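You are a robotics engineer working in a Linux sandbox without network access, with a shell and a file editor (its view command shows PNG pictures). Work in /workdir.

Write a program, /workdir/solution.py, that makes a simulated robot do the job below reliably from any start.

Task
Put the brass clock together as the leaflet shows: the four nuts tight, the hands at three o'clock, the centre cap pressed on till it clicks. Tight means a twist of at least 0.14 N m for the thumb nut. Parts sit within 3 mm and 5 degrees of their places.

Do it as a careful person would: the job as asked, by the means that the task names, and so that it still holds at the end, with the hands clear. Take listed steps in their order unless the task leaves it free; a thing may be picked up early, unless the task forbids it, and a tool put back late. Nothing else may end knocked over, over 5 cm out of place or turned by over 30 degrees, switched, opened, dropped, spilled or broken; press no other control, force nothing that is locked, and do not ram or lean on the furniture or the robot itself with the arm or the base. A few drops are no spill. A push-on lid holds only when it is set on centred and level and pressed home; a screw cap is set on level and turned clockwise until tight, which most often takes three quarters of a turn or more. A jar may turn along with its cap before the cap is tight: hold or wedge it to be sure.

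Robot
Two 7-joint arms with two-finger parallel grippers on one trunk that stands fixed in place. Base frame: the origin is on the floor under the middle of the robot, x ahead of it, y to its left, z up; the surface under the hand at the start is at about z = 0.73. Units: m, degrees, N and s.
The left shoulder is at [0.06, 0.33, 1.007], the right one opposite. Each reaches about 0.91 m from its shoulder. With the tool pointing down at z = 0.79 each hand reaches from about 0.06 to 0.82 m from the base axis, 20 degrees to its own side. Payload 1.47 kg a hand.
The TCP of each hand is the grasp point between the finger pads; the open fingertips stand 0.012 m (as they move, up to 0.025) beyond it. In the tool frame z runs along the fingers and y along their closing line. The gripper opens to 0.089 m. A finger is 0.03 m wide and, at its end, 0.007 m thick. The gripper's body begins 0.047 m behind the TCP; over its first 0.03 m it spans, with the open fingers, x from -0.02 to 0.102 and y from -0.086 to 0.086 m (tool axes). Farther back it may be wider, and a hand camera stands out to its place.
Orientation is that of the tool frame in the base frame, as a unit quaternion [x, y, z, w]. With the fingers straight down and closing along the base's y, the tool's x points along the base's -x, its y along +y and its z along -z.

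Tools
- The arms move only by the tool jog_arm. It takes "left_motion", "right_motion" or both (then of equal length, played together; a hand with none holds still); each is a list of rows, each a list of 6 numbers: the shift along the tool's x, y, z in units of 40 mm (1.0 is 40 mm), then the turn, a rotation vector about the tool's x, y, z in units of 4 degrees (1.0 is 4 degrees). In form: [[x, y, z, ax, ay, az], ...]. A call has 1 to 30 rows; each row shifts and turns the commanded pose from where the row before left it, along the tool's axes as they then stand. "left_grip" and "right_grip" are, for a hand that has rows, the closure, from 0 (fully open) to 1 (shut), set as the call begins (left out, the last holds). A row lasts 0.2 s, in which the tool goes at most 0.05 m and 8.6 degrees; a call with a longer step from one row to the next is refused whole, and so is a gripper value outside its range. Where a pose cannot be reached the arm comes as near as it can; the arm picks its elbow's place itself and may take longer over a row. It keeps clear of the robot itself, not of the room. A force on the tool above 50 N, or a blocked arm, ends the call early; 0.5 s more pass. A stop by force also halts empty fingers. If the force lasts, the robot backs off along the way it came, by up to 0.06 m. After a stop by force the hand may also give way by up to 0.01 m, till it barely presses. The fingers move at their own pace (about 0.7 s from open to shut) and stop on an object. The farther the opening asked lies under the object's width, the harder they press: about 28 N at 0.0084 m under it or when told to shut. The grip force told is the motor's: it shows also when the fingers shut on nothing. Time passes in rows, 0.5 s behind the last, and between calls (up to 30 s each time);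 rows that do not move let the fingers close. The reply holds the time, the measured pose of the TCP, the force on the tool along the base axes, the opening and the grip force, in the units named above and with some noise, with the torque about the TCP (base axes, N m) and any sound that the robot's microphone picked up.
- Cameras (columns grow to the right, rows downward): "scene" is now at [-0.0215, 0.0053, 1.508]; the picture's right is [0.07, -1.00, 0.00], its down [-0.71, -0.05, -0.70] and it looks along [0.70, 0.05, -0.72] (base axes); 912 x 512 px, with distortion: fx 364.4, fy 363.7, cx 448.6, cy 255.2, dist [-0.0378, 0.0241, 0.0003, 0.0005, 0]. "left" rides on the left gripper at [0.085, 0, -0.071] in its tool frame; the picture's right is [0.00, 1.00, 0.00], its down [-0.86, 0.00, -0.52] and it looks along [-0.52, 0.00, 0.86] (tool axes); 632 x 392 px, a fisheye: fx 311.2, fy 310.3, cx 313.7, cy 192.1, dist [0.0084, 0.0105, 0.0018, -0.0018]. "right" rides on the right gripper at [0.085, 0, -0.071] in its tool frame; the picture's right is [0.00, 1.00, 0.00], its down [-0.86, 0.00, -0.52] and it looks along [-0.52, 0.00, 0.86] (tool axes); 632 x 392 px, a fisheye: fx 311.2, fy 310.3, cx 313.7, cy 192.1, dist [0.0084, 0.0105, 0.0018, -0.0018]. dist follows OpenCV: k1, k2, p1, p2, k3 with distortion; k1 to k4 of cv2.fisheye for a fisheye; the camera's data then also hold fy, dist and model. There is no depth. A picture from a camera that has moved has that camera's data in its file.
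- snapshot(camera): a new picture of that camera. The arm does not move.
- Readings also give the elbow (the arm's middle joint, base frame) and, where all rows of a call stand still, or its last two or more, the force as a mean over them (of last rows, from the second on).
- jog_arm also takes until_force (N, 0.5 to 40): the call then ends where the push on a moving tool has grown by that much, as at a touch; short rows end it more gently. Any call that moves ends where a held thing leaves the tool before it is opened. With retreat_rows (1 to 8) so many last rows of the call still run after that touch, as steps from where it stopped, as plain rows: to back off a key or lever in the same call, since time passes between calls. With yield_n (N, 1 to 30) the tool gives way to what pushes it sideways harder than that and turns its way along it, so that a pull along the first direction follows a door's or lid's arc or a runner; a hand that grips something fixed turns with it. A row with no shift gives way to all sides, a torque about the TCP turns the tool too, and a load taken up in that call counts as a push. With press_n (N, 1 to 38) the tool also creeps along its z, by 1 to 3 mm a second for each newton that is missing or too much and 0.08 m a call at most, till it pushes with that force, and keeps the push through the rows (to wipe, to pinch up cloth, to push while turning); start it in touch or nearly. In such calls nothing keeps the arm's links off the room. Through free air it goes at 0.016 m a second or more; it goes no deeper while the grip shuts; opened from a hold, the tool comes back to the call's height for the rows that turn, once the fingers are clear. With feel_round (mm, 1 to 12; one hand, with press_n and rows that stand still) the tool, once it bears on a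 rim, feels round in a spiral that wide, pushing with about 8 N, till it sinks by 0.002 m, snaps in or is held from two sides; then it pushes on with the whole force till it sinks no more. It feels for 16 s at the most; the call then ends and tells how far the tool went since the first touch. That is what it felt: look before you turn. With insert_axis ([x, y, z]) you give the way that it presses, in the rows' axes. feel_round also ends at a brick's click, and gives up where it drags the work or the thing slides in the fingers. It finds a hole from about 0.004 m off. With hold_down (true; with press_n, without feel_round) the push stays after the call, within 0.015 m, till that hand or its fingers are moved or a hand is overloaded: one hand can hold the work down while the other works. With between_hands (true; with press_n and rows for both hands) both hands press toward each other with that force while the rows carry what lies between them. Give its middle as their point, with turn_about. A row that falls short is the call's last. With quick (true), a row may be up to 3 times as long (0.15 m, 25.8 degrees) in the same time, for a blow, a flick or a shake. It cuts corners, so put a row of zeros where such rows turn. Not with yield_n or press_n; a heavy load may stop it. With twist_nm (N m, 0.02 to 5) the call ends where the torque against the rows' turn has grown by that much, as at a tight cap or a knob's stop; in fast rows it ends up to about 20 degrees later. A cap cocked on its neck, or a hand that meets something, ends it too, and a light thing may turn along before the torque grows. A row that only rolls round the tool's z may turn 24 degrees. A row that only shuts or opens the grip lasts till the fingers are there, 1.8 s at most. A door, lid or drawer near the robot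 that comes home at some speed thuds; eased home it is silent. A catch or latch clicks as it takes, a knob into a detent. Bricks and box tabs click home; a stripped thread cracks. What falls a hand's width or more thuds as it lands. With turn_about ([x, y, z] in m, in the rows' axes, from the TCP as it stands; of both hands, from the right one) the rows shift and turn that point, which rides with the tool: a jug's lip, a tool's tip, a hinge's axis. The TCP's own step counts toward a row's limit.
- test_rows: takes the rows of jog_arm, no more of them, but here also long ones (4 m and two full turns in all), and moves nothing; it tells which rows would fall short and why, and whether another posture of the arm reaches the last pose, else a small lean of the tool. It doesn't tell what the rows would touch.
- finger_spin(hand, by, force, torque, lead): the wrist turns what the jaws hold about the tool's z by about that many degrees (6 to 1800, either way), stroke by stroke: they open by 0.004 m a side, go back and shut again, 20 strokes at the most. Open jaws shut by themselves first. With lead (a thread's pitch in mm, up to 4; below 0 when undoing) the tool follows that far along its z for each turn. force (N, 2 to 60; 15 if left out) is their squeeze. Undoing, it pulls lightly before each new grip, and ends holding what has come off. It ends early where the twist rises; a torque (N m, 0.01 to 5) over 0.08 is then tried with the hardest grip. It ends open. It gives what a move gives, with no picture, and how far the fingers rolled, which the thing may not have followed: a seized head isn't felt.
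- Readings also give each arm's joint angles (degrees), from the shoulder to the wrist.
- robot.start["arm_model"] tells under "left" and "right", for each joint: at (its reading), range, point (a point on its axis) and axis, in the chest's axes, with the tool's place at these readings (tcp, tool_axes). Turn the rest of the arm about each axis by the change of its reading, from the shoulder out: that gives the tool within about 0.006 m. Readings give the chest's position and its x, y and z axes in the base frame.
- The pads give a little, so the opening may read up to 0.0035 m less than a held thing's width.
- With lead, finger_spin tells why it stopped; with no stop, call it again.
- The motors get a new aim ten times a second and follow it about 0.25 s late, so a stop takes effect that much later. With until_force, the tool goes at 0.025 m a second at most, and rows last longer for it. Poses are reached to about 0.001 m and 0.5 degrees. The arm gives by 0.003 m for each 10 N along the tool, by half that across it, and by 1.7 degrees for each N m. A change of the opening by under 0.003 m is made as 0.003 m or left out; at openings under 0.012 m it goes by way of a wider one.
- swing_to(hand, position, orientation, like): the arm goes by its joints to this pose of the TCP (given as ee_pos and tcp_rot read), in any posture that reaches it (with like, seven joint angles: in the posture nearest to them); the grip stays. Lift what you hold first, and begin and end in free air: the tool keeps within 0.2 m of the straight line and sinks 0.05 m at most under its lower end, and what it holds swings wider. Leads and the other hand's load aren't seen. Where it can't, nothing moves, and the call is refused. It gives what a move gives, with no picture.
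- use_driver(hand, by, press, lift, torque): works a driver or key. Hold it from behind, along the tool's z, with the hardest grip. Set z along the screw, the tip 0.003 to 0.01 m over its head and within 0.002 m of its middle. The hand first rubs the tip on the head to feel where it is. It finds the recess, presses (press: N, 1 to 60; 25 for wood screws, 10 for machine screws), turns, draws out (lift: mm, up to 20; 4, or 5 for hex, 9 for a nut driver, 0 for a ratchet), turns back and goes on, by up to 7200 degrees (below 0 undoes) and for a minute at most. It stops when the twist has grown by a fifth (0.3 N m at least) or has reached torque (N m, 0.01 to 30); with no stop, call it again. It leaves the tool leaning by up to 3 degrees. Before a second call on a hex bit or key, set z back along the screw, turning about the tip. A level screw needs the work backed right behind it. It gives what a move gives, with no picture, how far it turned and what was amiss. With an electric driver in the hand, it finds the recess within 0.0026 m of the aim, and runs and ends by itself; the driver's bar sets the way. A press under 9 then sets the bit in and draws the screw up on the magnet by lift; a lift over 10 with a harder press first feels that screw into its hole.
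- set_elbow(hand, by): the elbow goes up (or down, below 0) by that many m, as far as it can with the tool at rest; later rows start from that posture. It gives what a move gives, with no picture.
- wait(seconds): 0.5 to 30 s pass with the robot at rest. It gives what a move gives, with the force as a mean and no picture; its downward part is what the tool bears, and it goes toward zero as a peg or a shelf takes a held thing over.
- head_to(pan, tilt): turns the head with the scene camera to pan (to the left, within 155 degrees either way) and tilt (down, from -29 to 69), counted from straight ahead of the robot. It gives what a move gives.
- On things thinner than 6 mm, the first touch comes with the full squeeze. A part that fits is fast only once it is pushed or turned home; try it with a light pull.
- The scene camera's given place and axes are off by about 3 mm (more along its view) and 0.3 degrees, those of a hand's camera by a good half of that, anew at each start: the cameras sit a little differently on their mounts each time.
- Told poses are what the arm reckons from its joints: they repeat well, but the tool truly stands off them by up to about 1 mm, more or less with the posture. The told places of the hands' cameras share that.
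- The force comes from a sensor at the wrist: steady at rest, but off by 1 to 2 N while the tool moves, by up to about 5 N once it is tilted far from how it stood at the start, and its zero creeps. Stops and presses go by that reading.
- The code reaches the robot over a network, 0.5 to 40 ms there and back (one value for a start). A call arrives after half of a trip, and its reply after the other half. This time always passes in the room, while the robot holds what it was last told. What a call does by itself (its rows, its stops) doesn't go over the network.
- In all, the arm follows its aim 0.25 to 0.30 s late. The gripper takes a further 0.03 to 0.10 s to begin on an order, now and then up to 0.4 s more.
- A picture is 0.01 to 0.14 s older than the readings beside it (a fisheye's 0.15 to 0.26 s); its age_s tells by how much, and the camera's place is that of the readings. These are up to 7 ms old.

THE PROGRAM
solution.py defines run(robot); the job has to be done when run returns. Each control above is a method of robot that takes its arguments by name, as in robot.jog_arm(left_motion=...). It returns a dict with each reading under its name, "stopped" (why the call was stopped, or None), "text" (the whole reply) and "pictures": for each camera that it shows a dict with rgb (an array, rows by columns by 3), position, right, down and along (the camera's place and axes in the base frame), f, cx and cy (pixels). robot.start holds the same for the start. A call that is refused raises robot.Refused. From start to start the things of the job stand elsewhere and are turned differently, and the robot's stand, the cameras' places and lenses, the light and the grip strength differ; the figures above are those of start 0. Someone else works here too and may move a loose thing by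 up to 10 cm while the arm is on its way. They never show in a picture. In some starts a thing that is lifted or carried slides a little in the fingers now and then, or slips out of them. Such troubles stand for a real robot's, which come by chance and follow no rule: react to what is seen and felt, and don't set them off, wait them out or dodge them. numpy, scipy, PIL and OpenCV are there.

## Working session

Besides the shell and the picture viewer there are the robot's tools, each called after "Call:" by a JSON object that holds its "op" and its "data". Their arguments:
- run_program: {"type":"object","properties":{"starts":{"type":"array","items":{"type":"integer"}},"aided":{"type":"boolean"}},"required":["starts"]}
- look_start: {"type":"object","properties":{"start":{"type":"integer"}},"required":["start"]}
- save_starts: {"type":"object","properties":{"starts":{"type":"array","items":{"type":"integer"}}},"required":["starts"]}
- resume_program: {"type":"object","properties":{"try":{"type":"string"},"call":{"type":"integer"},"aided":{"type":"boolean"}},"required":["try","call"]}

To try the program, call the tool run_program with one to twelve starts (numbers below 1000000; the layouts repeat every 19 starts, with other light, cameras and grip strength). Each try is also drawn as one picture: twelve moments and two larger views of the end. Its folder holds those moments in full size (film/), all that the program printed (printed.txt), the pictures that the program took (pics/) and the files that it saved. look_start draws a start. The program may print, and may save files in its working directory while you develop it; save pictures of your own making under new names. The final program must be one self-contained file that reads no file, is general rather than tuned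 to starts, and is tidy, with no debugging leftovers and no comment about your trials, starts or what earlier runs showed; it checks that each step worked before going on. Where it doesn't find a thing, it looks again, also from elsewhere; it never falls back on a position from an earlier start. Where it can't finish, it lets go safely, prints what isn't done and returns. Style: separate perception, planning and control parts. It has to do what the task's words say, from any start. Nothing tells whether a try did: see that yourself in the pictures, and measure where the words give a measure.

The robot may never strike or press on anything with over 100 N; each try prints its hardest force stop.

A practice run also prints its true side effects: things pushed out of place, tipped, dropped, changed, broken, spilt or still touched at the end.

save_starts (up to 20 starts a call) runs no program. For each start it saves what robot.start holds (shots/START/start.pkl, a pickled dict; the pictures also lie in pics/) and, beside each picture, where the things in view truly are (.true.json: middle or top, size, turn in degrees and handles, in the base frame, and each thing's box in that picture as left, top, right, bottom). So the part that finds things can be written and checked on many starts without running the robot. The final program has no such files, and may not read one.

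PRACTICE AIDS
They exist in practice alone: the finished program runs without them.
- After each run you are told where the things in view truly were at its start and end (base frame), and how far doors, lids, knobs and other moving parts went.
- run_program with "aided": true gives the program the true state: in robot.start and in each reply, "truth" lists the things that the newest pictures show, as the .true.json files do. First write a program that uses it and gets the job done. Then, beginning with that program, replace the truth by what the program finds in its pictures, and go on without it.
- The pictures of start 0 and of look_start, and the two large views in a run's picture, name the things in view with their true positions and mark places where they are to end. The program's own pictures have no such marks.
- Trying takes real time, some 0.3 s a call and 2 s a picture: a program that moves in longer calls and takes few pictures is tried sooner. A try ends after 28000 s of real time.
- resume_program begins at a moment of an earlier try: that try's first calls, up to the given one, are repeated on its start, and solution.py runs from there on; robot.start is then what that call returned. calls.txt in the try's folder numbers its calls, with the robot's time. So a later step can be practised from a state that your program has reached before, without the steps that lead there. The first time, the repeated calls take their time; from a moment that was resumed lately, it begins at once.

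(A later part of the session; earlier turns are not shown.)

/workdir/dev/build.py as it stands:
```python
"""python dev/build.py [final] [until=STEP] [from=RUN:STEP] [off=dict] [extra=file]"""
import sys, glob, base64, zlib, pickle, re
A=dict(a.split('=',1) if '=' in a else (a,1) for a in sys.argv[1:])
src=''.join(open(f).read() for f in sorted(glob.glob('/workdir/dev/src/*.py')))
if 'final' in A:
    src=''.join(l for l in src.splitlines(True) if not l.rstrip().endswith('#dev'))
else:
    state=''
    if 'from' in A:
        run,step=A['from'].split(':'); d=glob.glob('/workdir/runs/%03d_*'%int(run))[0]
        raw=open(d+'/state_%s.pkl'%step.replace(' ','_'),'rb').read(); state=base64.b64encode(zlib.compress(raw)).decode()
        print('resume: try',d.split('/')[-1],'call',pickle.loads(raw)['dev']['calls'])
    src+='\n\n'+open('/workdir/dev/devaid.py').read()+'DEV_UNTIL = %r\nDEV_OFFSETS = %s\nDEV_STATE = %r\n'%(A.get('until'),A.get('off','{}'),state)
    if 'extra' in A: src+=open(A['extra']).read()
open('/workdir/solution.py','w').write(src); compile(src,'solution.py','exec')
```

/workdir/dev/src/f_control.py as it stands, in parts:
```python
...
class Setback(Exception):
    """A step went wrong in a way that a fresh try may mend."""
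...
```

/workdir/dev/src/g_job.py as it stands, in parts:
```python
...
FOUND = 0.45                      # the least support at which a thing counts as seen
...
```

```bash
cd /workdir; cat dev/src/d_*.py
```

```text
# =============================================================================
# Perception
# =============================================================================

BENCH_MIDDLE, BENCH_RADIUS = np.array([700.0, 20.0]), 560.0


def told_pose(picture):
    axes = Rotation.from_matrix(np.c_[picture["right"], picture["down"], picture["along"]]).as_matrix()
    return frame(axes, 1000 * np.array(picture["position"]))


class View:
    """A hand camera's picture.  `mount` is the camera's told pose on the tool; `fix` corrects it."""

    def __init__(self, picture, tool, mount, fix, opening):
        self.tool, self.told, self.fix, self.opening = tool, tool @ mount, fix, opening
        self.rgb = picture["rgb"]
        self.focal = np.array([picture["f"], picture["fy"]])
        self.middle = np.array([picture["cx"], picture["cy"]])
        self.distortion = np.r_[np.array(picture["dist"])[::-1], 1.0]
        self.boxes = gripper_boxes(opening)[:12]
        self.smooth = cv2.GaussianBlur(self.rgb.astype(np.float32), (0, 0), 0.6)
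        self.smooth *= 110 / max(np.percentile(self.smooth[::4, ::4].mean(2), 75), 20)
        red, green, blue = cv2.split(np.log(self.smooth + 12))
        self.cues = cv2.merge([(red + green + blue) / 3, 1.5 * (red - green), red - blue])

    @property
    def pose(self):
        return self.told @ self.fix

    @property
    def eye(self):
        return self.pose[:3, 3]

    def project(self, points):
        local = apply(inverse(self.pose), points)
        off_axis = np.maximum(norm(local[..., :2]), 1e-9)
        angle = np.arctan2(off_axis, local[..., 2])
        scale = angle * np.polyval(self.distortion, angle ** 2) / off_axis
        return local[..., :2] * scale[..., None] * self.focal + self.middle

    def shows(self, points, margin=0.8):
        """Which points lie in the picture and not behind the hand's own fingers."""
        pixels = self.project(points)
        inside = np.all((pixels > 5) & (pixels < np.array(self.rgb.shape[1::-1]) - 6), axis=-1)
        inside &= norm(pixels - self.middle) < 325
        eye = apply(inverse(self.tool), self.eye)
        span = apply(inverse(self.tool), points) - eye
        span = np.where(np.abs(span) < 1e-6, 1e-6, span)
        for low, high in self.boxes:
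            first, second = (low - margin - eye) / span, (high + margin - eye) / span
            enter, leave = np.minimum(first, second).max(-1), np.maximum(first, second).min(-1)
            inside &= (enter > leave) | (enter > 1)
        return inside


def sample(image, pixels):
    pixels = pixels.astype(np.float32)
    return cv2.remap(image, pixels[..., 0], pixels[..., 1], cv2.INTER_CUBIC, borderMode=cv2.BORDER_REPLICATE)


def visible_edges(view, shape, pose, others=()):
    """The shape's edges that the view shows, past the fingers and the other (shape, pose) pairs."""
    edges = shape.edges(apply(inverse(pose), view.eye)).placed(pose)
    edges = edges.only(view.shows(edges.points))
    for other, other_pose in others:
        back = inverse(other_pose)
        edges = edges.only(~other.hides(apply(back, edges.points), apply(back, view.eye), 1.2))
    return edges


@dataclass
class Matches:
    """For each model point: its edge's normal in the picture and how far along it a real edge lies."""
    pixels: np.ndarray
    normal: np.ndarray
    offset: np.ndarray
    strength: np.ndarray
    found: np.ndarray


def match_edges(view, edges, reach):
    pixels = view.project(edges.points)
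    along = view.project(edges.points + 0.1 * edges.along) - pixels
    along /= np.maximum(norm(along), 1e-9)[:, None]
    normal = np.c_[along[:, 1], -along[:, 0]]
    if not len(pixels):
        return Matches(pixels, normal, np.zeros(0), np.zeros(0), np.zeros(0, bool))
    steps = np.arange(-reach - 2, reach + 2.01, 0.25)
    line = pixels[:, None] + steps[:, None] * normal[:, None]
    profile = sum(sample(view.smooth, line + side * along[:, None]) for side in (-0.9, 0, 0.9)) / 3
    change = norm(profile[:, 9:-3] - profile[:, 3:-9])
    gold = profile[..., 0] + profile[..., 1] - profile[..., 2]
    ridge = 2 * gold[:, 6:-6] - gold[:, :-12] - gold[:, 12:]
    response, steps = np.where(edges.kind[:, None] == STEP, change, edges.kind[:, None] * ridge), steps[6:-6]
    before, peak, after = response[:, :-2], response[:, 1:-1], response[:, 2:]
    nearness = np.exp(-0.5 * (steps[1:-1] / (0.7 * reach)) ** 2)
    merit = np.where((peak >= before) & (peak > after), np.sqrt(np.maximum(peak, 0)) * nearness, 0)
    pick = np.arange(len(pixels)), merit.argmax(1)
    bend = np.minimum(before[pick] - 2 * peak[pick] + after[pick], -1e-6)
    offset = steps[1:-1][pick[1]] + 0.125 * np.clip((before[pick] - after[pick]) / bend, -1, 1)
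    return Matches(pixels, normal, offset, peak[pick], (merit[pick] > 0) & (peak[pick] > 7))


@dataclass
class Fit:
    """A pose, the share of the model's visible edges that the pictures bear out, and their number."""
    pose: np.ndarray
    support: float
    count: int


def support_of(shape, pose, views, others=()):
    matches = [match_edges(view, visible_edges(view, shape, pose, others), 2.0) for view in views]
    good = np.concatenate([m.found & (np.abs(m.offset) < 0.9) for m in matches])
    return Fit(pose, float(good.mean()) if len(good) else 0.0, len(good))


def edge_weights(matches, reach):
    return (matches.found * np.clip(matches.strength / 30, 0.2, 1)
            / (1 + (matches.offset / (0.3 * reach)) ** 2) ** 2)


def refine(shape, pose, views, freedom, others=(), about=None, prior=None, reaches=(4, 3, 2, 1.5, 1.5)):
    """Fits the shape's edges to the views.

    `freedom` tells how far (three shifts, three turns, in the frame `about`)
    the pose is likely to lie from `prior`.
    """
    prior = pose if prior is None else prior
    about = prior if about is None else about
    start = inverse(about) @ pose @ inverse(prior) @ about
    step = np.r_[start[:3, 3], turn_vector(start)]
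    stiffness = np.diag(1 / np.maximum(freedom, 1e-3) ** 2)
    for reach in reaches:
        pose = nudged(prior, step, about)
        normal_matrix, pull = stiffness.copy(), -stiffness @ step
        for view in views:
            edges = visible_edges(view, shape, pose, others)
            matches = match_edges(view, edges, reach)
            own = apply(inverse(pose), edges.points)
            slopes = np.stack([np.sum((view.project(apply(nudged(prior, step + probe, about), own)) - matches.pixels)
                                      * matches.normal, 1) / 0.01 for probe in 0.01 * np.eye(6)], 1)
            weights = edge_weights(matches, reach) / 0.7 ** 2
            normal_matrix += slopes.T @ (weights[:, None] * slopes)
            pull += slopes.T @ (weights * matches.offset)
        step = step + np.linalg.solve(normal_matrix, pull)
    return support_of(shape, nudged(prior, step, about), views, others)


def direction_map(views, centre, z, ticks):
    """The pictures' edges as they would lie on a level plane: doubled direction, strength up to 1."""
    points = np.stack(np.meshgrid(centre[0] + ticks, centre[1] + ticks, [z], indexing="ij"), -1)[:, :, 0]
    cell = ticks[1] - ticks[0]
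    total, weights = np.zeros(points.shape[:2], np.complex64), np.full(points.shape[:2], 1e-9, np.float32)
    for view in views:
        distance = norm(points[::4, ::4] - view.eye)
        weight = view.shows(points[::4, ::4], 2.0) * (200 / distance) ** 4
        if not weight.any():
            continue
        blur = max(0.5, 0.5 * cell * view.focal[0] / distance.min())
        cues = sample(cv2.GaussianBlur(view.cues, (0, 0), blur), view.project(points))
        cues = cv2.GaussianBlur(cues, (0, 0), 0.7)
        slope = np.gradient(cues, axis=0) + 1j * np.gradient(cues, axis=1)
        direction = (slope * slope).sum(2)
        weight = cv2.resize(weight.astype(np.float32), total.shape)
        total += weight * direction / (np.abs(direction) + 0.035 ** 2)
        weights += weight
    return total / weights


def search(shapes, views, centre, span, yaws=(0.0,), cell=1.0, allowed=None):
    """Slides and turns upright shapes, given as (shape, pose) pairs about `centre`, over the pictures.

    Gives the best pose of the group and its score, from 0 to 1.
    """
    eye = min((view.eye for view in views), key=lambda eye: norm(eye - centre))
    pieces = []
    for yaw in yaws:
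        placed = [(shape, upright(*centre, yaw) @ pose) for shape, pose in shapes]
        edges = Edges.joined(shape.edges(apply(inverse(pose), eye)).placed(pose) for shape, pose in placed)
        pieces.append(edges.only((np.abs(edges.along[:, 2]) < 0.5) & (edges.kind == STEP)))
    radius = int(max(norm(edges.points[:, :2] - centre[:2]).max() for edges in pieces) / cell) + 3
    half = int(span / cell) + 1
    size = cv2.getOptimalDFTSize(2 * (radius + half) + 1)
    ticks = (np.arange(size) - radius - half) * cell
    shifts = np.stack(np.meshgrid(*[ticks[radius:radius + 2 * half + 1]] * 2, [0.0], indexing="ij"), -1)[:, :, 0]
    barred = norm(shifts) > span + cell
    if allowed is not None:
        barred |= ~allowed(centre + shifts)
    spectra, best = {}, (upright(*centre), -1.0)
    for yaw, edges in zip(yaws, pieces):
        cells = np.round((edges.points[:, :2] - centre[:2]) / cell).astype(int) + radius
        wanted = -(edges.along[:, 0] + 1j * edges.along[:, 1]) ** 2
        levels, product = np.round(edges.points[:, 2]), 0
        for level in np.unique(levels):
            if level not in spectra:
                spectra[level] = fft.fft2(direction_map(views, centre, level, ticks))
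            stencil = np.zeros((size, size), np.complex64)
            np.add.at(stencil, tuple(cells[levels == level].T), wanted[levels == level])
            product = product + spectra[level] * np.conj(fft.fft2(stencil))
        scores = np.where(barred, -1, fft.ifft2(product).real[:2 * half + 1, :2 * half + 1] / len(levels))
        peak = np.unravel_index(scores.argmax(), scores.shape)
        if scores[peak] > best[1]:
            best = upright(*(centre + shifts[peak]), yaw), float(scores[peak])
    return best


def calibrate(views, shape, pose):
    """The correction of the camera's told pose that makes several views of one level thing agree."""
    def unpack(values):
        return frame(turn(values[3:6]), values[:3]), upright(*values[6:])

    def errors(values):
        fix, pose = unpack(values)
        misses = [values[:3] / 1.5, values[3:6] / 0.2, [(values[8] - height) / 0.1]]
        for view, own, matches in seen:
            view.fix = fix
            moved = np.sum((view.project(apply(pose, own)) - matches.pixels) * matches.normal, 1)
            misses.append((moved - matches.offset) * np.sqrt(edge_weights(matches, reach)) / 0.7)
        return np.concatenate(misses)

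    height = pose[2, 3]
    values = np.r_[np.zeros(6), pose[:3, 3], yaw_of(pose)]
    for reach in (5, 4, 3, 2, 1.5, 1.5):
        fix, pose = unpack(values)
        seen = []
        for view in views:
            view.fix = fix
            edges = visible_edges(view, shape, pose)
            seen.append((view, apply(inverse(pose), edges.points), match_edges(view, edges, reach)))
        values = least_squares(errors, values, diff_step=None, x_scale=1.0, max_nfev=4).x
    fix, pose = unpack(values)
    for view in views:
        view.fix = fix
    return fix, support_of(shape, pose, views)


def read_dial(view, pose):
    """The dial's pose, turned till its numerals lie on the dark strokes in the picture."""
    light = view.cues[..., 0]
    darkness = np.clip(cv2.morphologyEx(light, cv2.MORPH_BLACKHAT, np.ones((5, 5))), 0, 0.5)
    strokes = DIAL.edges(1e4 * UP)
    poses = [pose @ upright(0, 0, 0, yaw) for yaw in np.arange(0, 360, 0.75)]
    points = np.array([apply(turned, strokes.points[strokes.kind == DARK_LINE]) for turned in poses])
    seen = view.shows(points)
    return poses[np.argmax((sample(darkness, view.project(points)) * seen).sum(1) / (seen.sum(1) + 1))]


def level_freedom(thing, height=0.7):
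    return np.array([4, 4, height, 0, 0, 4 * thing.keyed])


def sight(thing, view, span, others=(), allowed=None):
    """Looks in one close view for an upright thing near where it is thought to be."""
    expected = thing.pose
    cell = max(0.5, span / 60, thing.shape.radius / 90)
    yaws = [yaw_of(expected)]
    if thing.keyed and thing.shape is not DIAL:
        step = np.degrees(1.5 * cell / thing.shape.radius)
        yaws = yaws + np.arange(-1, 1.001, 1 / np.ceil(min(span, 60) / step)) * min(span, 60)
    pose, _ = search([(thing.shape, np.eye(4))], [view], expected[:3, 3], span, yaws, cell, allowed)
    if thing.shape is DIAL:
        pose = read_dial(view, refine(DIAL, pose, [view], [4, 4, 0.3, 0, 0, 0], others).pose)
    return refine(thing.shape, pose, [view], level_freedom(thing, 0.3), others)


def locate(thing, riders, views, allowed):
    """Looks for a loose thing all over the table."""
    cell = 3.0 if thing.shape.radius > 40 else 1.0
    by_outline = thing.keyed and thing.shape is not DIAL
    yaws = np.arange(-180, 180, np.degrees(1.7 * cell / thing.shape.radius)) if by_outline else [0.0]
    centre = np.array([*BENCH_MIDDLE, thing.pose[2, 3]])
    pose, _ = search([(thing.shape, np.eye(4))], views, centre, BENCH_RADIUS, yaws, cell, allowed)
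    view = min(views, key=lambda view: norm(view.eye - pose[:3, 3]))
    if thing.shape is DIAL:
        pose = read_dial(view, refine(DIAL, pose, [view], [4, 4, 0.3, 0, 0, 0]).pose)
    best, best_merit = None, -1.0
    for yaw in (0, 90, 180, 270) if by_outline else (0,):
        turned = pose @ upright(0, 0, 0, yaw)
        others = [(rider.shape, turned @ rider.place) for rider in riders]
        fit = refine(thing.shape, turned, [view], level_freedom(thing, 0.3), others, reaches=(6, 4, 3, 2, 2))
        loads = [refine(rider.shape, fit.pose @ rider.place, [view], [1.5, 1.5, 0, 0, 0, 0], reaches=(3, 2)).support
                 for rider in riders]
        merit = fit.support + sum(loads) / max(len(loads), 1)
        if merit > best_merit:
            best, best_merit = fit, merit
    return best


class TableTop:
    """The table as the views show it: how far a point lies from its edge, and from anything on it."""
    CELL = 4.0

    def __init__(self, views):
        ticks = np.arange(-BENCH_RADIUS, BENCH_RADIUS, self.CELL)
        points = np.stack(np.meshgrid(BENCH_MIDDLE[0] + ticks, BENCH_MIDDLE[1] + ticks, [TABLE_Z], indexing="ij"), -1)[:, :, 0]
        middle = norm((points[..., :2] - BENCH_MIDDLE) / [150, 400]) < 1
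        bare = np.zeros(middle.shape, np.uint8)
        for view in views:
            seen = view.shows(points, 3.0)
            tint = sample(cv2.GaussianBlur(view.cues, (0, 0), 1.5), view.project(points))[..., 1:]
            bare |= seen & (norm(tint - np.median(tint[seen & middle], axis=0)) < 0.22)
        bare = cv2.morphologyEx(bare, cv2.MORPH_OPEN, np.ones((3, 3)))
        outline = max(cv2.findContours(bare, cv2.RETR_EXTERNAL, cv2.CHAIN_APPROX_SIMPLE)[0], key=cv2.contourArea)
        top = cv2.fillConvexPoly(np.zeros_like(bare), cv2.convexHull(outline), 1)
        self.maps = [cv2.distanceTransform(np.pad(area, 1), cv2.DIST_L2, 5)[1:-1, 1:-1] * self.CELL
                     for area in (top, bare & top)]

    def look_up(self, which, points):
        cells = np.round((points[..., :2] - BENCH_MIDDLE + BENCH_RADIUS) / self.CELL).astype(int)
        cells = np.clip(cells, 0, len(self.maps[which]) - 1)
        return self.maps[which][cells[..., 0], cells[..., 1]]

    def from_edge(self, points):
        return self.look_up(0, points)

    def room(self, points):
        return self.look_up(1, points)
```

```bash
cd /workdir; cat dev/src/e_*.py dev/src/f_*.py
```

```text
# =============================================================================
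# Planning
# =============================================================================

SHOULDERS = {"left": np.array([60.0, 330.0, 1007.0]), "right": np.array([60.0, -330.0, 1007.0])}
SAFE_Z = TABLE_Z + BACK_HEIGHT + CENTRE_TIP + 16      # nothing on the bench stands this high
JAW_ROOM = 7.0                                        # by this much the jaws open wider than a part
CAMERA_AT = np.array([85.0, 0.0, -70.5])


def tool_axes(yaw, lean=0.0):
    """Fingers down, the camera's side toward `yaw`, the fingertips leaning that way."""
    return turn([0, 0, yaw]) @ turn([0, -lean, 0]) @ np.diag([1.0, -1.0, -1.0])


def spare_reach(side, tool):
    """How much farther the arm could stretch with the tool at this pose."""
    axis = tool[:3, 2]
    flange = tool[:3, 3] - 247 * axis - SHOULDERS[side]
    along = flange @ axis
    return 640 - float(np.hypot(along, norm(flange - along * axis) - 76))


def wrist_roll(side, tool):
    return wrap(bearing(tool[:3, 0]) - bearing(tool[:3, 3] - SHOULDERS[side]))


def grasp_pose(grip, spot, lean):
    """The tool's pose in the part's frame, with the pads' section through the held band centred on the spot."""
    x, y, yaw = spot
    axes, depth = tool_axes(yaw, lean), grip.depth + grip.deepening * lean
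    slope = np.tan(np.radians(lean))
    ahead = min(depth / max(slope, 1e-6), PAD_WIDTH * np.hypot(1, slope) - depth * slope)
    corner = np.array([x, y, grip.height - depth]) - heading(yaw) * (ahead - depth * slope) / 2
    return frame(axes, corner + axes[:, 0] * PAD_WIDTH / 2 - axes[:, 2] * fingertip(grip.width))


def travel_height(tool, load=None):
    """The TCP's height at which the fingers and a held (shape, pose on the tool) pass over everything."""
    points = np.array([[x, 0, fingertip(16)] for x in (-PAD_WIDTH / 2, PAD_WIDTH / 2)])
    if load is not None:
        points = np.r_[points, apply(load[1], load[0].cloud)]
    return SAFE_Z - float((points @ tool[2, :3]).min())


def viewing_pose(axes, point, height, off_fingers=17.0):
    """The tool pose at that height whose camera sees the point that many degrees off the fingers' direction."""
    ray = axes @ [-np.sin(np.radians(off_fingers)), 0, np.cos(np.radians(off_fingers))]
    camera = axes @ CAMERA_AT
    return frame(axes, point - ray * (point[2] - height - camera[2]) / ray[2] - camera)


def crowding(tool, opening, surroundings):
    """A cost for how near the gripper comes to things on its way down to the pose; infinite if it would touch."""
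    boxes, cost = gripper_boxes(opening), 0.0
    lowest = apply(tool, [[-PAD_WIDTH / 2, 0, fingertip(opening)]])[0, 2]
    for shape, pose in surroundings:
        cloud = apply(pose, shape.cloud)
        cloud = cloud[(cloud[:, 2] > lowest - 8) & (norm(cloud[:, :2] - tool[:2, 3]) < 60 + cloud[:, 2] - lowest)]
        if len(cloud):
            swept = np.concatenate([cloud - rise * UP for rise in (0, 12, 24, 40)])
            local = apply(inverse(tool), swept[swept[:, 2] > lowest - 8])[:, None]
            nearest = norm(np.maximum(np.maximum(boxes[:, 0] - local, local - boxes[:, 1]), 0)).min()
            cost += np.inf if nearest < 0.8 else max(0.0, 8 - nearest) ** 2 / 8
    return cost


def stance_cost(side, part, pose, grasp, surroundings):
    """The cost of holding the part at that pose with that arm and grasp."""
    tool = pose @ grasp
    raised = at_height(tool, max(tool[2, 3], travel_height(tool, (part.shape, inverse(grasp)))))
    reach, roll = min(spare_reach(side, tool), spare_reach(side, raised)), abs(wrist_roll(side, tool))
    if reach < 0 or roll > 140:
        return np.inf
    return max(0.0, 20 - reach) / 10 + roll / 30 + crowding(tool, part.grip.width + JAW_ROOM, surroundings)


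@dataclass
class Transfer:
    """How to carry a part: the arm, the tool's pose in the part's frame, and the part's pose at the end."""
    side: str
    grasp: np.ndarray
    goal: np.ndarray


def plan_transfer(bench, part, goal, sides=tuple(SHOULDERS)):
    """The cheapest way to carry the part to the goal, or None.  A round part may arrive at any turn."""
    here, there = (bench.near(pose[:3, 3], 130, but=[part]) for pose in (part.pose, goal))
    best, best_cost = None, np.inf
    for lean in part.grip.leans:
        grasps = [grasp_pose(part.grip, spot, lean) for spot in part.grip.spots]
        for side in sides:
            if 0.6 * lean >= best_cost:
                break
            taking = np.array([stance_cost(side, part, part.pose, grasp, here) for grasp in grasps])
            setting = np.array([stance_cost(side, part, goal, grasp, there) if np.isfinite(taking).any() else np.inf
                                for grasp in grasps])
            first, last = (np.argmin(taking + setting),) * 2 if part.keyed else (taking.argmin(), setting.argmin())
            cost = 0.6 * lean + taking[first] + setting[last]
            if cost < best_cost:
                best, best_cost = Transfer(side, grasps[first], goal @ grasps[last] @ inverse(grasps[first])), cost
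    return best


def footprint(thing):
    """Points that outline the thing from above."""
    return apply(thing.pose, thing.shape.cloud)[:, :2]


def clock_clearance(poses, obstacles):
    """The least distance from the back plate's outline, at any of the poses, to the obstacle points."""
    outline = BACK_PLATE.solids[0].figure
    return min(outline((obstacles - pose[:2, 3]) @ pose[:2, :2]).min() for pose in poses)


def between(start, end, step=8.0):
    """Upright poses along the straight way from one to the other."""
    swing = wrap(yaw_of(end) - yaw_of(start))
    shares = np.linspace(0, 1, int(max(gap(start, end), 1.7 * abs(swing)) / step) + 2)
    return [upright(*(start[:3, 3] + share * (end - start)[:3, 3]), yaw_of(start) + share * swing) for share in shares]


def reach_shortage(clock):
    """How far the arms are from reaching every part of a clock there with an upright tool and room to spare."""
    def spare(side, point):
        return spare_reach(side, frame(tool_axes(0), [*apply(clock, [*point, 0])[:2], SAFE_Z + 35]))

    spares = [max(spare(side, stud) for side in SHOULDERS) for stud in STUDS]
    spares += [spare(side, (0, 0)) for side in SHOULDERS] + [spare("right", STUDS[1])]
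    return sum(max(0.0, 25 - value) + 10 * max(0.0, -value) for value in spares)


def plan_work_spot(bench):
    """Poses that lead the back plate to where the arms can work on it best."""
    start = bench.clock.pose
    obstacles = np.concatenate([footprint(thing) for thing in bench.things
                                if thing.carrier is None and thing not in (bench.clock, bench.cap)])
    obstacles = obstacles[norm(obstacles - (start[:2, 3] - [90, 0])) < 330]
    rim = BACK_PLATE.solids[0].rim
    squeeze = min(6.0, clock_clearance([start], obstacles) - 1)
    spots = []
    for x in np.arange(560, 760, 8.0):
        for y in np.arange(-100, 200, 8.0):
            for yaw in (-20, -10, 0, 10, 20):
                spot = upright(x, y, start[2, 3], yaw)
                room = min(clock_clearance([spot], obstacles), bench.table.from_edge(apply(spot, rim)).min() + 5)
                if room > 8:
                    spots.append((reach_shortage(spot) + 2 * max(0.0, 20 - room) + abs(yaw) / 2 + gap(spot, start) / 20, spot))
    spots.sort(key=lambda entry: entry[0])
    for _, spot in spots[:150]:
        middle = between(start, spot)[len(between(start, spot)) // 2]
        for way in [[spot]] + [[shifted(middle, [0, aside, 0]), spot] for aside in (15, -15, 30, -30, 50, -50)]:
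            poses = [pose for a, b in zip([start] + way, way) for pose in between(a, b)]
            if clock_clearance(poses, obstacles) > squeeze:
                return way
    return []


def plan_parking(bench, part, avoid):
    """A bare spot on the table for the part, clear of the points to avoid, or None."""
    points = np.stack(np.meshgrid(np.arange(500, 800, 10.0), np.arange(-550, 600, 10.0), [TABLE_Z]), -1).reshape(-1, 3)
    room = np.minimum(bench.table.room(points), bench.table.from_edge(points) - 10)
    points, room = points[room > part.shape.radius + 12], room[room > part.shape.radius + 12]
    taken = np.concatenate([avoid] + [footprint(thing) for thing in bench.things if thing is not part])
    room = np.minimum(room, cKDTree(taken).query(points[:, :2])[0]) - part.shape.radius
    cost = norm(points - part.pose[:3, 3]) + 20 * np.maximum(0, 30 - room)
    for index in np.argsort(cost):
        tool = frame(tool_axes(0), [*points[index, :2], SAFE_Z + 35])
        if room[index] > 12 and max(spare_reach(side, tool) for side in SHOULDERS) > 5:
            return upright(*points[index], yaw_of(part.pose))
    return None


# =============================================================================
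# Control
# =============================================================================

class Setback(Exception):
    """A step went wrong in a way that a fresh try may mend."""


class Arm:
    """One arm.  `pose` is where the tool is; rows are counted from `aim`, where it is held to be."""
    USUAL_JOINTS = [0, 0, 0, 100, 0, 45, 0]

    def __init__(self, robot, side):
        self.robot, self.side = robot, side
        self.note(robot.start)
        self.aim, self.commanded_axes = self.read.copy(), self.read[:3, :3]
        self.mounts = [inverse(self.read) @ told_pose(robot.start["pictures"][side])]
        self.fix = np.eye(4)

    def note(self, reply):
        self.reply = reply
        self.read = frame(Rotation.from_quat(reply[self.side + "_tcp_rot"]).as_matrix(),
                          1000 * np.array(reply[self.side + "_ee_pos"]))
        self.opening = 1000 * reply[self.side + "_grip_width"]
        self.force = np.array(reply[self.side + "_force"])

    @property
    def pose(self):
        return frame(self.aim[:3, :3], self.read[:3, 3])

    @property
    def mount(self):
        samples = np.array(self.mounts)
        return frame(Rotation.from_matrix(samples[:, :3, :3]).mean().as_matrix(), samples[:, :3, 3].mean(0))

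    def trust_reading(self):
        """Takes the measured pose as the aim, after a move that did not end where it was sent."""
        if norm(turn_vector(self.read[:3, :3] @ self.aim[:3, :3].T)) > 0.8:
            self.aim, self.commanded_axes = self.read.copy(), self.read[:3, :3]
        self.aim = self.pose

    def follow(self, poses, opening=None, **options):
        """Plays one row for each pose.  Gives the reason if the call was stopped."""
        rows = []
        for pose in poses:
            change = pose[:3, :3] @ self.aim[:3, :3].T
            shift = self.commanded_axes.T @ (pose - self.aim)[:3, 3]
            rows.append([*shift / 40, *self.commanded_axes.T @ turn_vector(change) / 4])
            self.aim, self.commanded_axes = pose, Rotation.from_matrix(change @ self.commanded_axes).as_matrix()
        options[self.side + "_motion"] = np.round(rows, 6).tolist()
        if opening is not None:
            options[self.side + "_grip"] = float(np.clip(1 - opening / FULL_OPENING, 0, 1))
        self.note(self.robot.jog_arm(**options))
        if self.reply["stopped"] or gap(self.read, self.aim) + abs(self.read[2, 3] - self.aim[2, 3]) > 5:
            self.trust_reading()
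        return self.reply["stopped"]

    def move(self, target, opening=None, pace=30.0):
        """Goes straight to the target through free air, easing in and out; `pace` is the mean step a row."""
        start, swing = self.aim, turn_vector(target[:3, :3] @ self.aim[:3, :3].T)
        if abs(wrist_roll(self.side, start) - wrist_roll(self.side, target)) > 170:
            halfway = bearing(start[:3, 3] - SHOULDERS[self.side])
            self.move(frame(tool_axes(halfway), (start + target)[:3, 3] / 2), opening, pace)
            return self.move(target, opening, pace)
        count = int(max(norm((target - start)[:3, 3]) / pace, norm(swing) / 5.3)) + 2
        shares = np.arange(1, count + 1) / count
        poses = [frame(turn(share * swing) @ start[:3, :3], start[:3, 3] + share * (target - start)[:3, 3])
                 for share in shares ** 2 * (3 - 2 * shares)]
        for first in range(0, count, 30):
            if self.follow(poses[first:first + 30], opening):
                raise Setback(f"the {self.side} arm was stopped: {self.reply['stopped']}")
        if norm((self.pose - target)[:3, 3]) > 8:
            raise Setback(f"the {self.side} arm fell short of its target")

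    def swing(self, target):
        """Goes to the target by the joints, into the arm's usual posture."""
        self.note(self.robot.swing_to(hand=self.side, position=(target[:3, 3] / 1000).tolist(), like=self.USUAL_JOINTS,
                                      orientation=Rotation.from_matrix(target[:3, :3]).as_quat().tolist()))
        self.aim, self.commanded_axes = target, target[:3, :3]
        self.trust_reading()

    def home_in(self, target, drop):
        """Comes down on the target from `drop` over it in short steps, taking out the arm's error at each."""
        for gain, share in ((0.8, 1.0), (0.6, 0.6), (0.5, 0.3), (0.0, 0.0)):
            self.move(shifted(target, share * drop * UP), pace=6.0)
            self.aim = shifted(self.aim, gain * (self.pose - self.aim)[:3, 3])

    def feel_down(self, heights, force=3.0):
        """Sinks through the heights, one a row, till something pushes back.  Tells whether it did."""
        line = self.aim
        for first in range(0, len(heights), 30):
            if self.follow([at_height(line, z) for z in heights[first:first + 30]], until_force=force):
                self.aim = at_height(line, self.read[2, 3])
                return True
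        return False

    def set_jaws(self, opening):
        self.follow([self.aim], opening)

    def rest(self, seconds=0.5):
        self.note(self.robot.wait(seconds=seconds))

    def look(self, learn_mount=False):
        """A picture by the hand's camera, once the arm is still."""
        self.rest()
        picture = self.robot.snapshot(camera=self.side)["pictures"][self.side]
        if learn_mount:
            self.mounts.append(inverse(self.read) @ told_pose(picture))
        tool = told_pose(picture) @ inverse(self.mount)
        self.read = frame(tool[:3, :3], (tool + self.read)[:3, 3] / 2)
        self.aim = frame(tool[:3, :3], self.aim[:3, 3])
        view = View(picture, self.read, self.mount, self.fix, self.opening)
        dev_view(self, picture, view)  #dev
        return view
```

```bash
cd /workdir; cat dev/src/g_*.py
```

```text
# =============================================================================
# The job
# =============================================================================

SURVEY_SPOTS = {"left": ([560, 80, 970], [550, 300, 970]), "right": ([560, -250, 970],)}
RESTING_SPOTS = {"left": [500, 360, 960], "right": [500, -360, 960]}
FOUND = 0.45                      # the least support at which a thing counts as seen


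class Clockmaker:
    def __init__(self, robot):
        self.robot, self.bench = robot, Bench()
        self.arms = {side: Arm(robot, side) for side in SHOULDERS}
        self.calibrated = set()

    # ---- getting about ----

    def load_of(self, arm):
        held = self.bench.riders(arm)
        return (held[0].shape, held[0].place) if held else None

    def rise(self, arm):
        height = travel_height(arm.aim, self.load_of(arm))
        if arm.aim[2, 3] < height - 2:
            arm.move(at_height(arm.aim, height), pace=15.0)

    def travel(self, arm, target, opening=None):
        """Brings the arm over everything to the target, with the other arm out of its way."""
        for other in self.arms.values():
            resting = frame(tool_axes(0), RESTING_SPOTS[other.side])
            if other is not arm and abs(other.aim[1, 3]) < 300 + 50 * (other.aim[0, 3] > 560):
                self.rise(other)
                other.move(resting)
                other.swing(resting)
        self.rise(arm)
        arm.move(target, opening, pace=20.0 if self.load_of(arm) else 30.0)

    def look_at(self, arm, axes, point, opening=None, off_fingers=17.0):
        height = travel_height(frame(axes, 0), self.load_of(arm))
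        self.travel(arm, viewing_pose(axes, point, height, off_fingers), opening)
        return arm.look()

    # ---- finding things ----

    def survey(self):
        """Looks over the whole table and finds every loose thing on it."""
        bench, views = self.bench, []
        for side, spots in SURVEY_SPOTS.items():
            arm = self.arms[side]
            self.rise(arm)
            for number, spot in enumerate(spots):
                (arm.move if number else arm.swing)(frame(tool_axes(0, 42), spot))
                views.append(arm.look(learn_mount=side not in self.calibrated))
        bench.table = TableTop(views)
        found = []

        def allowed(points):
            free = bench.table.from_edge(points) > 4
            if found:
                free[free] = cKDTree(np.concatenate(found)).query(points[free][:, :2], distance_upper_bound=8)[0] > 7
            return free

        for thing in bench.things:
            if thing.carrier is None and thing is not bench.stand:
                fit = locate(thing, bench.riders(thing), views, allowed)
                note("survey", thing.name, fit)  #dev
                if fit.support < FOUND:
                    raise Setback(f"the {thing.name} is not to be seen")
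                thing.put(fit.pose)
                if thing is bench.front:
                    bench.stand.put(fit.pose)
                    found.append(footprint(bench.stand))
                found += [footprint(each) for each in (thing, *bench.riders(thing))]

    def calibrate(self, arm):
        """Finds how the camera sits on the hand, by rolling it over the back plate."""
        clock, views = self.bench.clock, []
        for lean in (0, 6, 12, 18, 24, 30):
            toward = bearing(clock.pose[:3, 3] - SHOULDERS[arm.side])
            axes = tool_axes(toward, lean)
            tool = frame(axes, clock.pose[:3, 3] + axes[:, 2] * (clock.pose[2, 3] - SAFE_Z - 30) / -axes[2, 2] * 1.0)
            if spare_reach(arm.side, tool) > 5:
                break
        for roll in (0, 120, 0, -120):
            self.travel(arm, tool @ upright(0, 0, 0, roll), FULL_OPENING)
            if roll or not views:
                views.append(arm.look(learn_mount=True))
        for view in views:
            view.tool = view.told @ inverse(arm.mount)
        seen = sight(clock, views[0], 15)
        fix, fit = calibrate(views, BACK_PLATE, at_height(seen.pose, TABLE_Z + BACK_HEIGHT))
        note("calibrated", arm.side, fix[:3, 3], turn_vector(fix), fit)  #dev
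        if fit.support < FOUND:
            raise Setback("the back plate is not where it was")
        arm.fix = fix
        clock.put(fit.pose)
        self.calibrated.add(arm.side)

    # ---- taking and setting down ----

    def take(self, part, goal, sides=tuple(SHOULDERS)):
        """Picks the part up so that it can be carried to the goal.  Gives the arm and the part's final pose."""
        bench = self.bench
        plan = plan_transfer(bench, part, goal, sides)
        if plan is None:
            raise Setback(f"no arm can carry the {part.name}")
        arm, opening = self.arms[plan.side], part.grip.width + JAW_ROOM
        others = bench.near(part.pose[:3, 3], 60, but=[part, bench.stand, part.carrier])
        tool = part.pose @ plan.grasp
        overhead = self.look_at(arm, tool[:3, :3], apply(part.pose, [0, 0, part.shape.top / 2]), opening + 20,
                                17.0 + part.shape.radius / 8)
        fit = sight(part, overhead, 12, others)
        note("take", part.name, plan.side, "yaw %.0f lean %.0f" % (bearing(tool[:3, 0]), 180 - tilt_of(tool)), fit, (fit.pose - part.pose)[:3, 3])  #dev
        if fit.support < FOUND:
            raise Setback(f"the {part.name} is not where it was")
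        part.put(fit.pose, part.carrier)
        tool = fit.pose @ plan.grasp
        arm.move(at_height(tool, arm.aim[2, 3]), opening)
        top = max(apply(fit.pose, part.shape.cloud)[:, 2].max(), tool[2, 3] - 20)
        clear = top + travel_height(tool) - SAFE_Z + 3
        arm.home_in(at_height(tool, clear), min(10.0, arm.aim[2, 3] - clear))
        if arm.feel_down(descent(clear, tool[2, 3], [tool[2, 3]], 2.5)) and arm.pose[2, 3] > tool[2, 3] + 1.5:
            raise Setback(f"the fingers met something over the {part.name}")
        arm.set_jaws(0)
        gripped = arm.look()
        note("  gripped", "w %.1f" % arm.opening, "off", apply(inverse(tool), arm.pose[:3, 3]), "F", arm.force)  #dev
        if abs(arm.opening - part.grip.width + 1) > 3.5:
            raise Setback(f"the jaws did not close on the {part.name}")
        both = refine(part.shape, fit.pose, [overhead, gripped], level_freedom(part), others, reaches=(3, 2, 1.5))
        last = refine(part.shape, both.pose, [gripped], [1, 1, 0, 0, 0, part.keyed], others, reaches=(3, 2, 1.5))
        arm.aim = arm.pose
        part.put(last.pose, arm)
        note("  both", both, "last", last, "in hand", apply(part.place, [0, 0, part.grip.height]), "plan", apply(inverse(plan.grasp), [0, 0, part.grip.height]))  #dev
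        return arm, plan.goal

    def let_go(self, arm, part, carrier):
        part.put(part.pose, carrier)
        arm.set_jaws(part.grip.width + JAW_ROOM)
        arm.move(shifted(arm.aim, (part.grip.depth + part.shape.top - part.grip.height + 8) * UP), pace=8.0)
        self.rise(arm)

    def set_on_table(self, arm, part, goal):
        tool = goal @ inverse(part.place)
        arm.move(shifted(tool, min(8.0, arm.aim[2, 3] - tool[2, 3]) * UP), pace=15.0)
        arm.feel_down(np.arange(arm.aim[2, 3] - 1, tool[2, 3] - 6, -1.0))
        self.let_go(arm, part, None)
        part.put(upright(*part.pose[:2, 3], goal[2, 3], yaw_of(part.pose)))

    def bring_clock_near(self):
        """Moves the back plate to where both arms reach all of it; first the cap, if that lies in the way."""
        bench = self.bench
        way = plan_work_spot(bench)
        note("way", *way)  #dev
        if not way:
            return
        poses = [pose for a, b in zip([bench.clock.pose] + way, way) for pose in between(a, b)]
        if clock_clearance(poses, footprint(bench.cap)) < 22:
            spot = plan_parking(bench, bench.cap, np.concatenate([apply(pose, BACK_PLATE.cloud)[::5, :2] for pose in poses]))
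            note("park", spot)  #dev
            arm, spot = self.take(bench.cap, spot)
            self.rise(arm)
            self.travel(arm, at_height(spot @ inverse(bench.cap.place), arm.aim[2, 3]))
            self.set_on_table(arm, bench.cap, spot)
        arm, _ = self.take(bench.clock, way[-1])
        for pose in [bench.clock.pose] + way:
            arm.move(shifted(pose, 4 * UP) @ inverse(bench.clock.place), pace=10.0)
            note("  carried", arm.force, arm.opening)  #dev
        self.set_on_table(arm, bench.clock, way[-1])

    # ---- fitting ----

    def find_clock(self, arm, views):
        """Measures the clock's pose in the views, the newest last."""
        clock = self.bench.clock
        others = [(thing.shape, thing.pose) for thing in self.bench.riders(clock)]
        fit = sight(clock, views[-1], 10, others)
        if len(views) > 1 and gap(fit.pose, clock.pose) < 2:
            fit = refine(BACK_PLATE, at_height(fit.pose, TABLE_Z + BACK_HEIGHT), views, level_freedom(clock), others, reaches=(2, 1.5, 1.5))
            note("  clock both", fit)  #dev
            fit = refine(BACK_PLATE, fit.pose, views[-1:], [1, 1, 0, 0, 0, 1], others, reaches=(1.5, 1.5))
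        note("  clock", fit, (fit.pose - clock.pose)[:3, 3])  #dev
        if fit.support < FOUND:
            raise Setback("the clock is not where it was")
        clock.put(fit.pose)

    def check_hold(self, arm, part, view):
        pads = frame(view.tool[:3, :3], apply(view.tool, [0, 0, 18]))
        fit = refine(part.shape, view.tool @ part.place, [view], [1.5, 0.3, 1.5, 0.5, 3, 0.5 * part.keyed], about=pads)
        change = inverse(pads) @ fit.pose @ inverse(view.tool @ part.place) @ pads
        note("  hold", "%.2f" % fit.support, fit.count, change[:3, 3], turn_vector(change), "w %.1f" % arm.opening)  #dev

    def fit_part(self, part):
        bench, clock = self.bench, self.bench.clock
        arm, goal = self.take(part, clock.pose @ part.seat)
        seat = inverse(clock.pose) @ goal
        arm.move(shifted(arm.aim, 30 * UP), pace=6.0)
        overhead = self.look_at(arm, (goal @ inverse(part.place))[:3, :3], apply(goal, [0, 0, part.gates[0] / 2]))
        self.check_hold(arm, part, overhead)
        self.find_clock(arm, [overhead])
        tool = clock.pose @ seat @ inverse(part.place)
        arm.move(at_height(tool, arm.aim[2, 3]), pace=15.0)
        arm.move(shifted(tool, min(part.gates[0] + 12, arm.aim[2, 3] - tool[2, 3]) * UP), pace=10.0)
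        close = arm.look()
        self.check_hold(arm, part, close)
        self.find_clock(arm, [overhead, close])
        tool = clock.pose @ seat @ inverse(part.place)
        if not part.keyed:
            tool = frame(arm.aim[:3, :3], apply(clock.pose @ seat, [0, 0, 0]) - arm.aim[:3, :3] @ part.place[:3, 3])
        tool = dev_offset(part, tool)  #dev
        self.insert(arm, part, tool)
        self.let_go(arm, part, clock)
        part.place = seat
        view = arm.look()
        self.find_clock(arm, [view])
        others = [(thing.shape, thing.pose) for thing in bench.riders(clock) if thing is not part]
        fit = refine(part.shape, part.pose, [view], [0.3, 0.3, 3, 0, 0, 4 * part.keyed], others)
        note("  seated", fit.support, inverse(part.pose) @ fit.pose)  #dev

    def insert(self, arm, part, tool):
        """Lowers the held part onto its pin till the tool is at its pose; where it catches, tries round about."""
        floor = tool[2, 3]
        slow = [floor + gate for gate in part.gates] + [floor]
        arm.home_in(shifted(tool, (part.gates[0] + 2) * UP), 7.0)
        for miss in search_pattern():
            heading_for = shifted(tool, miss)
            if miss.any():
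                arm.move(at_height(heading_for, arm.aim[2, 3] + 3))
            before = apply(inverse(tool), arm.pose[:3, 3])  #dev
            touched = arm.feel_down(descent(arm.aim[2, 3], floor - 3, slow))
            left = arm.pose[2, 3] - floor
            note("  insert", miss[:2], "from", (tool[:3, :3] @ before), "to", (arm.pose - tool)[:3, 3], touched, "F", arm.force)  #dev
            if left < 1.5:
                return
        raise Setback(f"the {part.name} does not go on")

    def assemble(self):
        bench = self.bench
        steps = [("survey", self.survey), ("calibrate left", lambda: self.calibrate(self.arms["left"])),
                 ("bring near", self.bring_clock_near), ("calibrate right", lambda: self.calibrate(self.arms["right"]))]
        steps += [(part.name, lambda part=part: self.fit_part(part)) for part in bench.parts]
        for name, step in steps:
            if dev_skip(self, name):  #dev
                continue  #dev
            step()
            dev_done(self, name)  #dev


def descent(start, end, slow_at, fast=4.5):
    """Heights from start down to end, a millimetre apart near the given ones."""
    heights = [start]
    while heights[-1] > end + 0.05:
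        room = min(heights[-1] - z - 2.5 if heights[-1] > z - 2.5 else np.inf for z in slow_at + [end])
        heights.append(max(end, heights[-1] - np.clip(room, 1.0, fast)))
    return heights[1:]


def search_pattern():
    yield np.zeros(3)
    for radius, count in ((0.7, 6), (1.4, 10)):
        for index in range(count):
            yield radius * heading(index * 360 / count)


def run(robot):
    robot = DevRobot(robot)  #dev
    maker = Clockmaker(robot)
    dev_restore(maker)  #dev
    try:
        maker.assemble()
    except DevStop:  #dev
        pass  #dev
    except Setback as trouble:
        print("Not done:", trouble)
```

View /workdir/pics/leaflet.png

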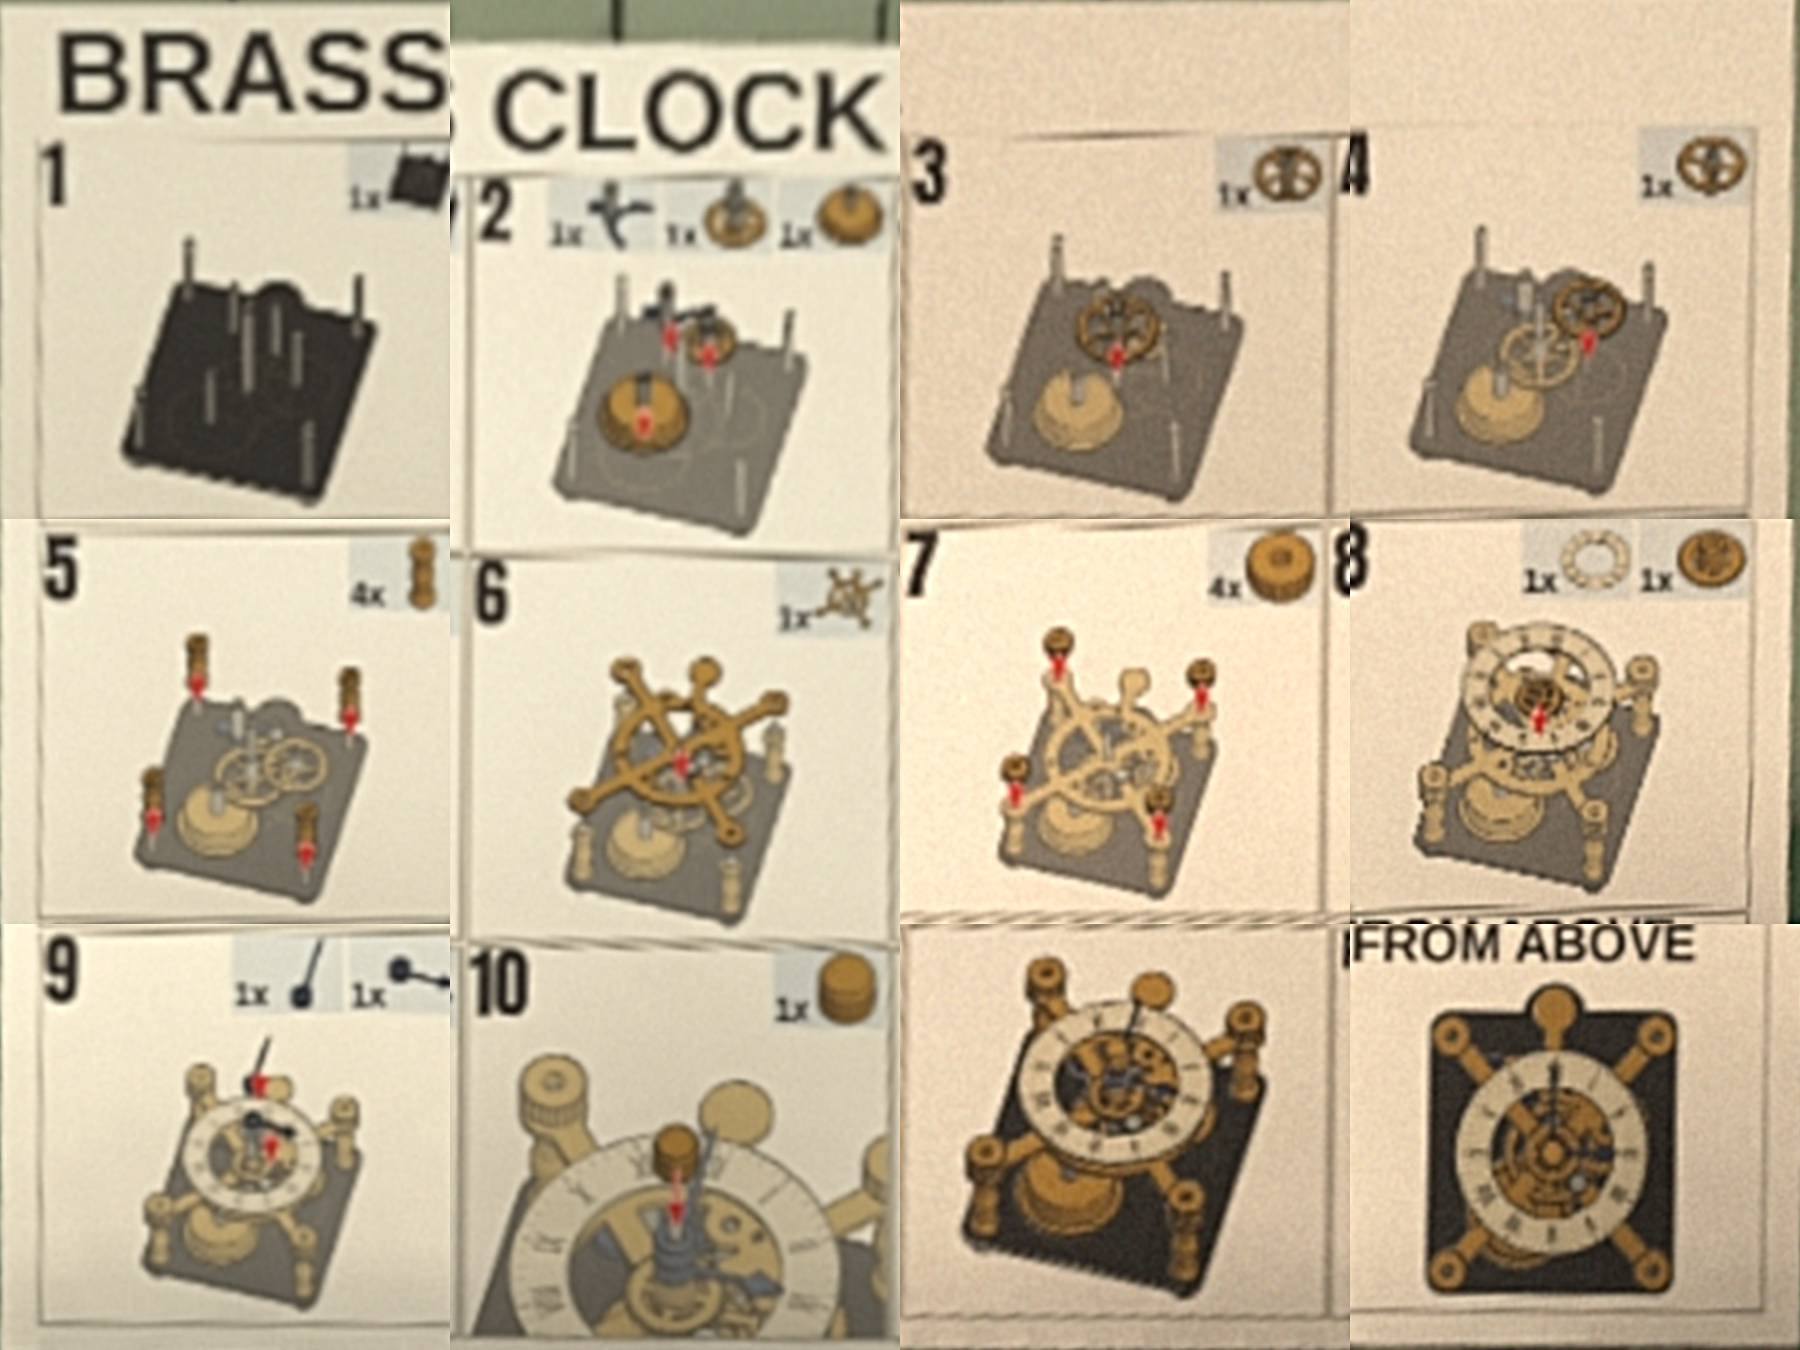

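View /workdir/start0/pics/000_scene.png

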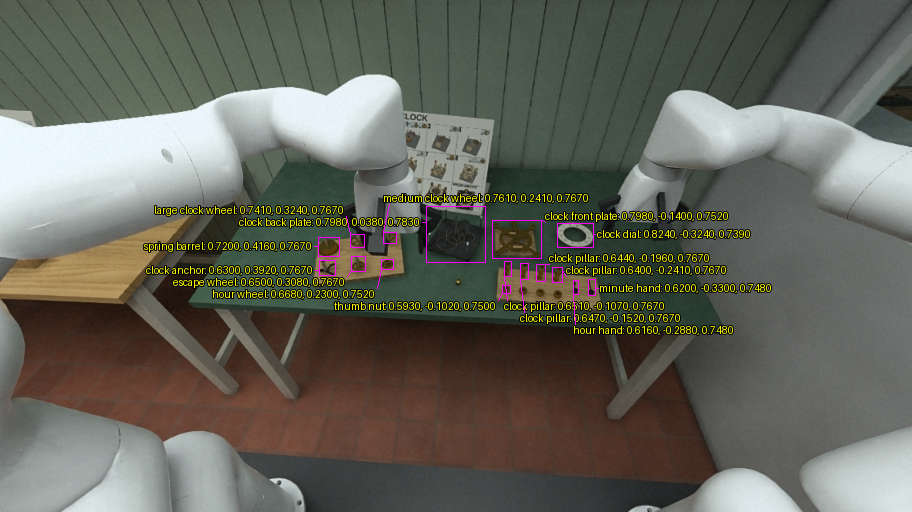

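```bash
cd /workdir; sed -i 's/if fit.support < FOUND:\n                    raise Setback(f"the {thing.name} is not to be seen")/X/' dev/src/g_job.py
python - <<'E'
p='/workdir/dev/src/g_job.py'; s=open(p).read()
s=s.replace('''                if fit.support < FOUND:
                    raise Setback(f"the {thing.name} is not to be seen")''','''                if fit.support < 0.3:
                    raise Setback(f"the {thing.name} is not to be seen")''')
open(p,'w').write(s)
E
python dev/build.py "until=medium wheel"
```

```text
(no output)
```

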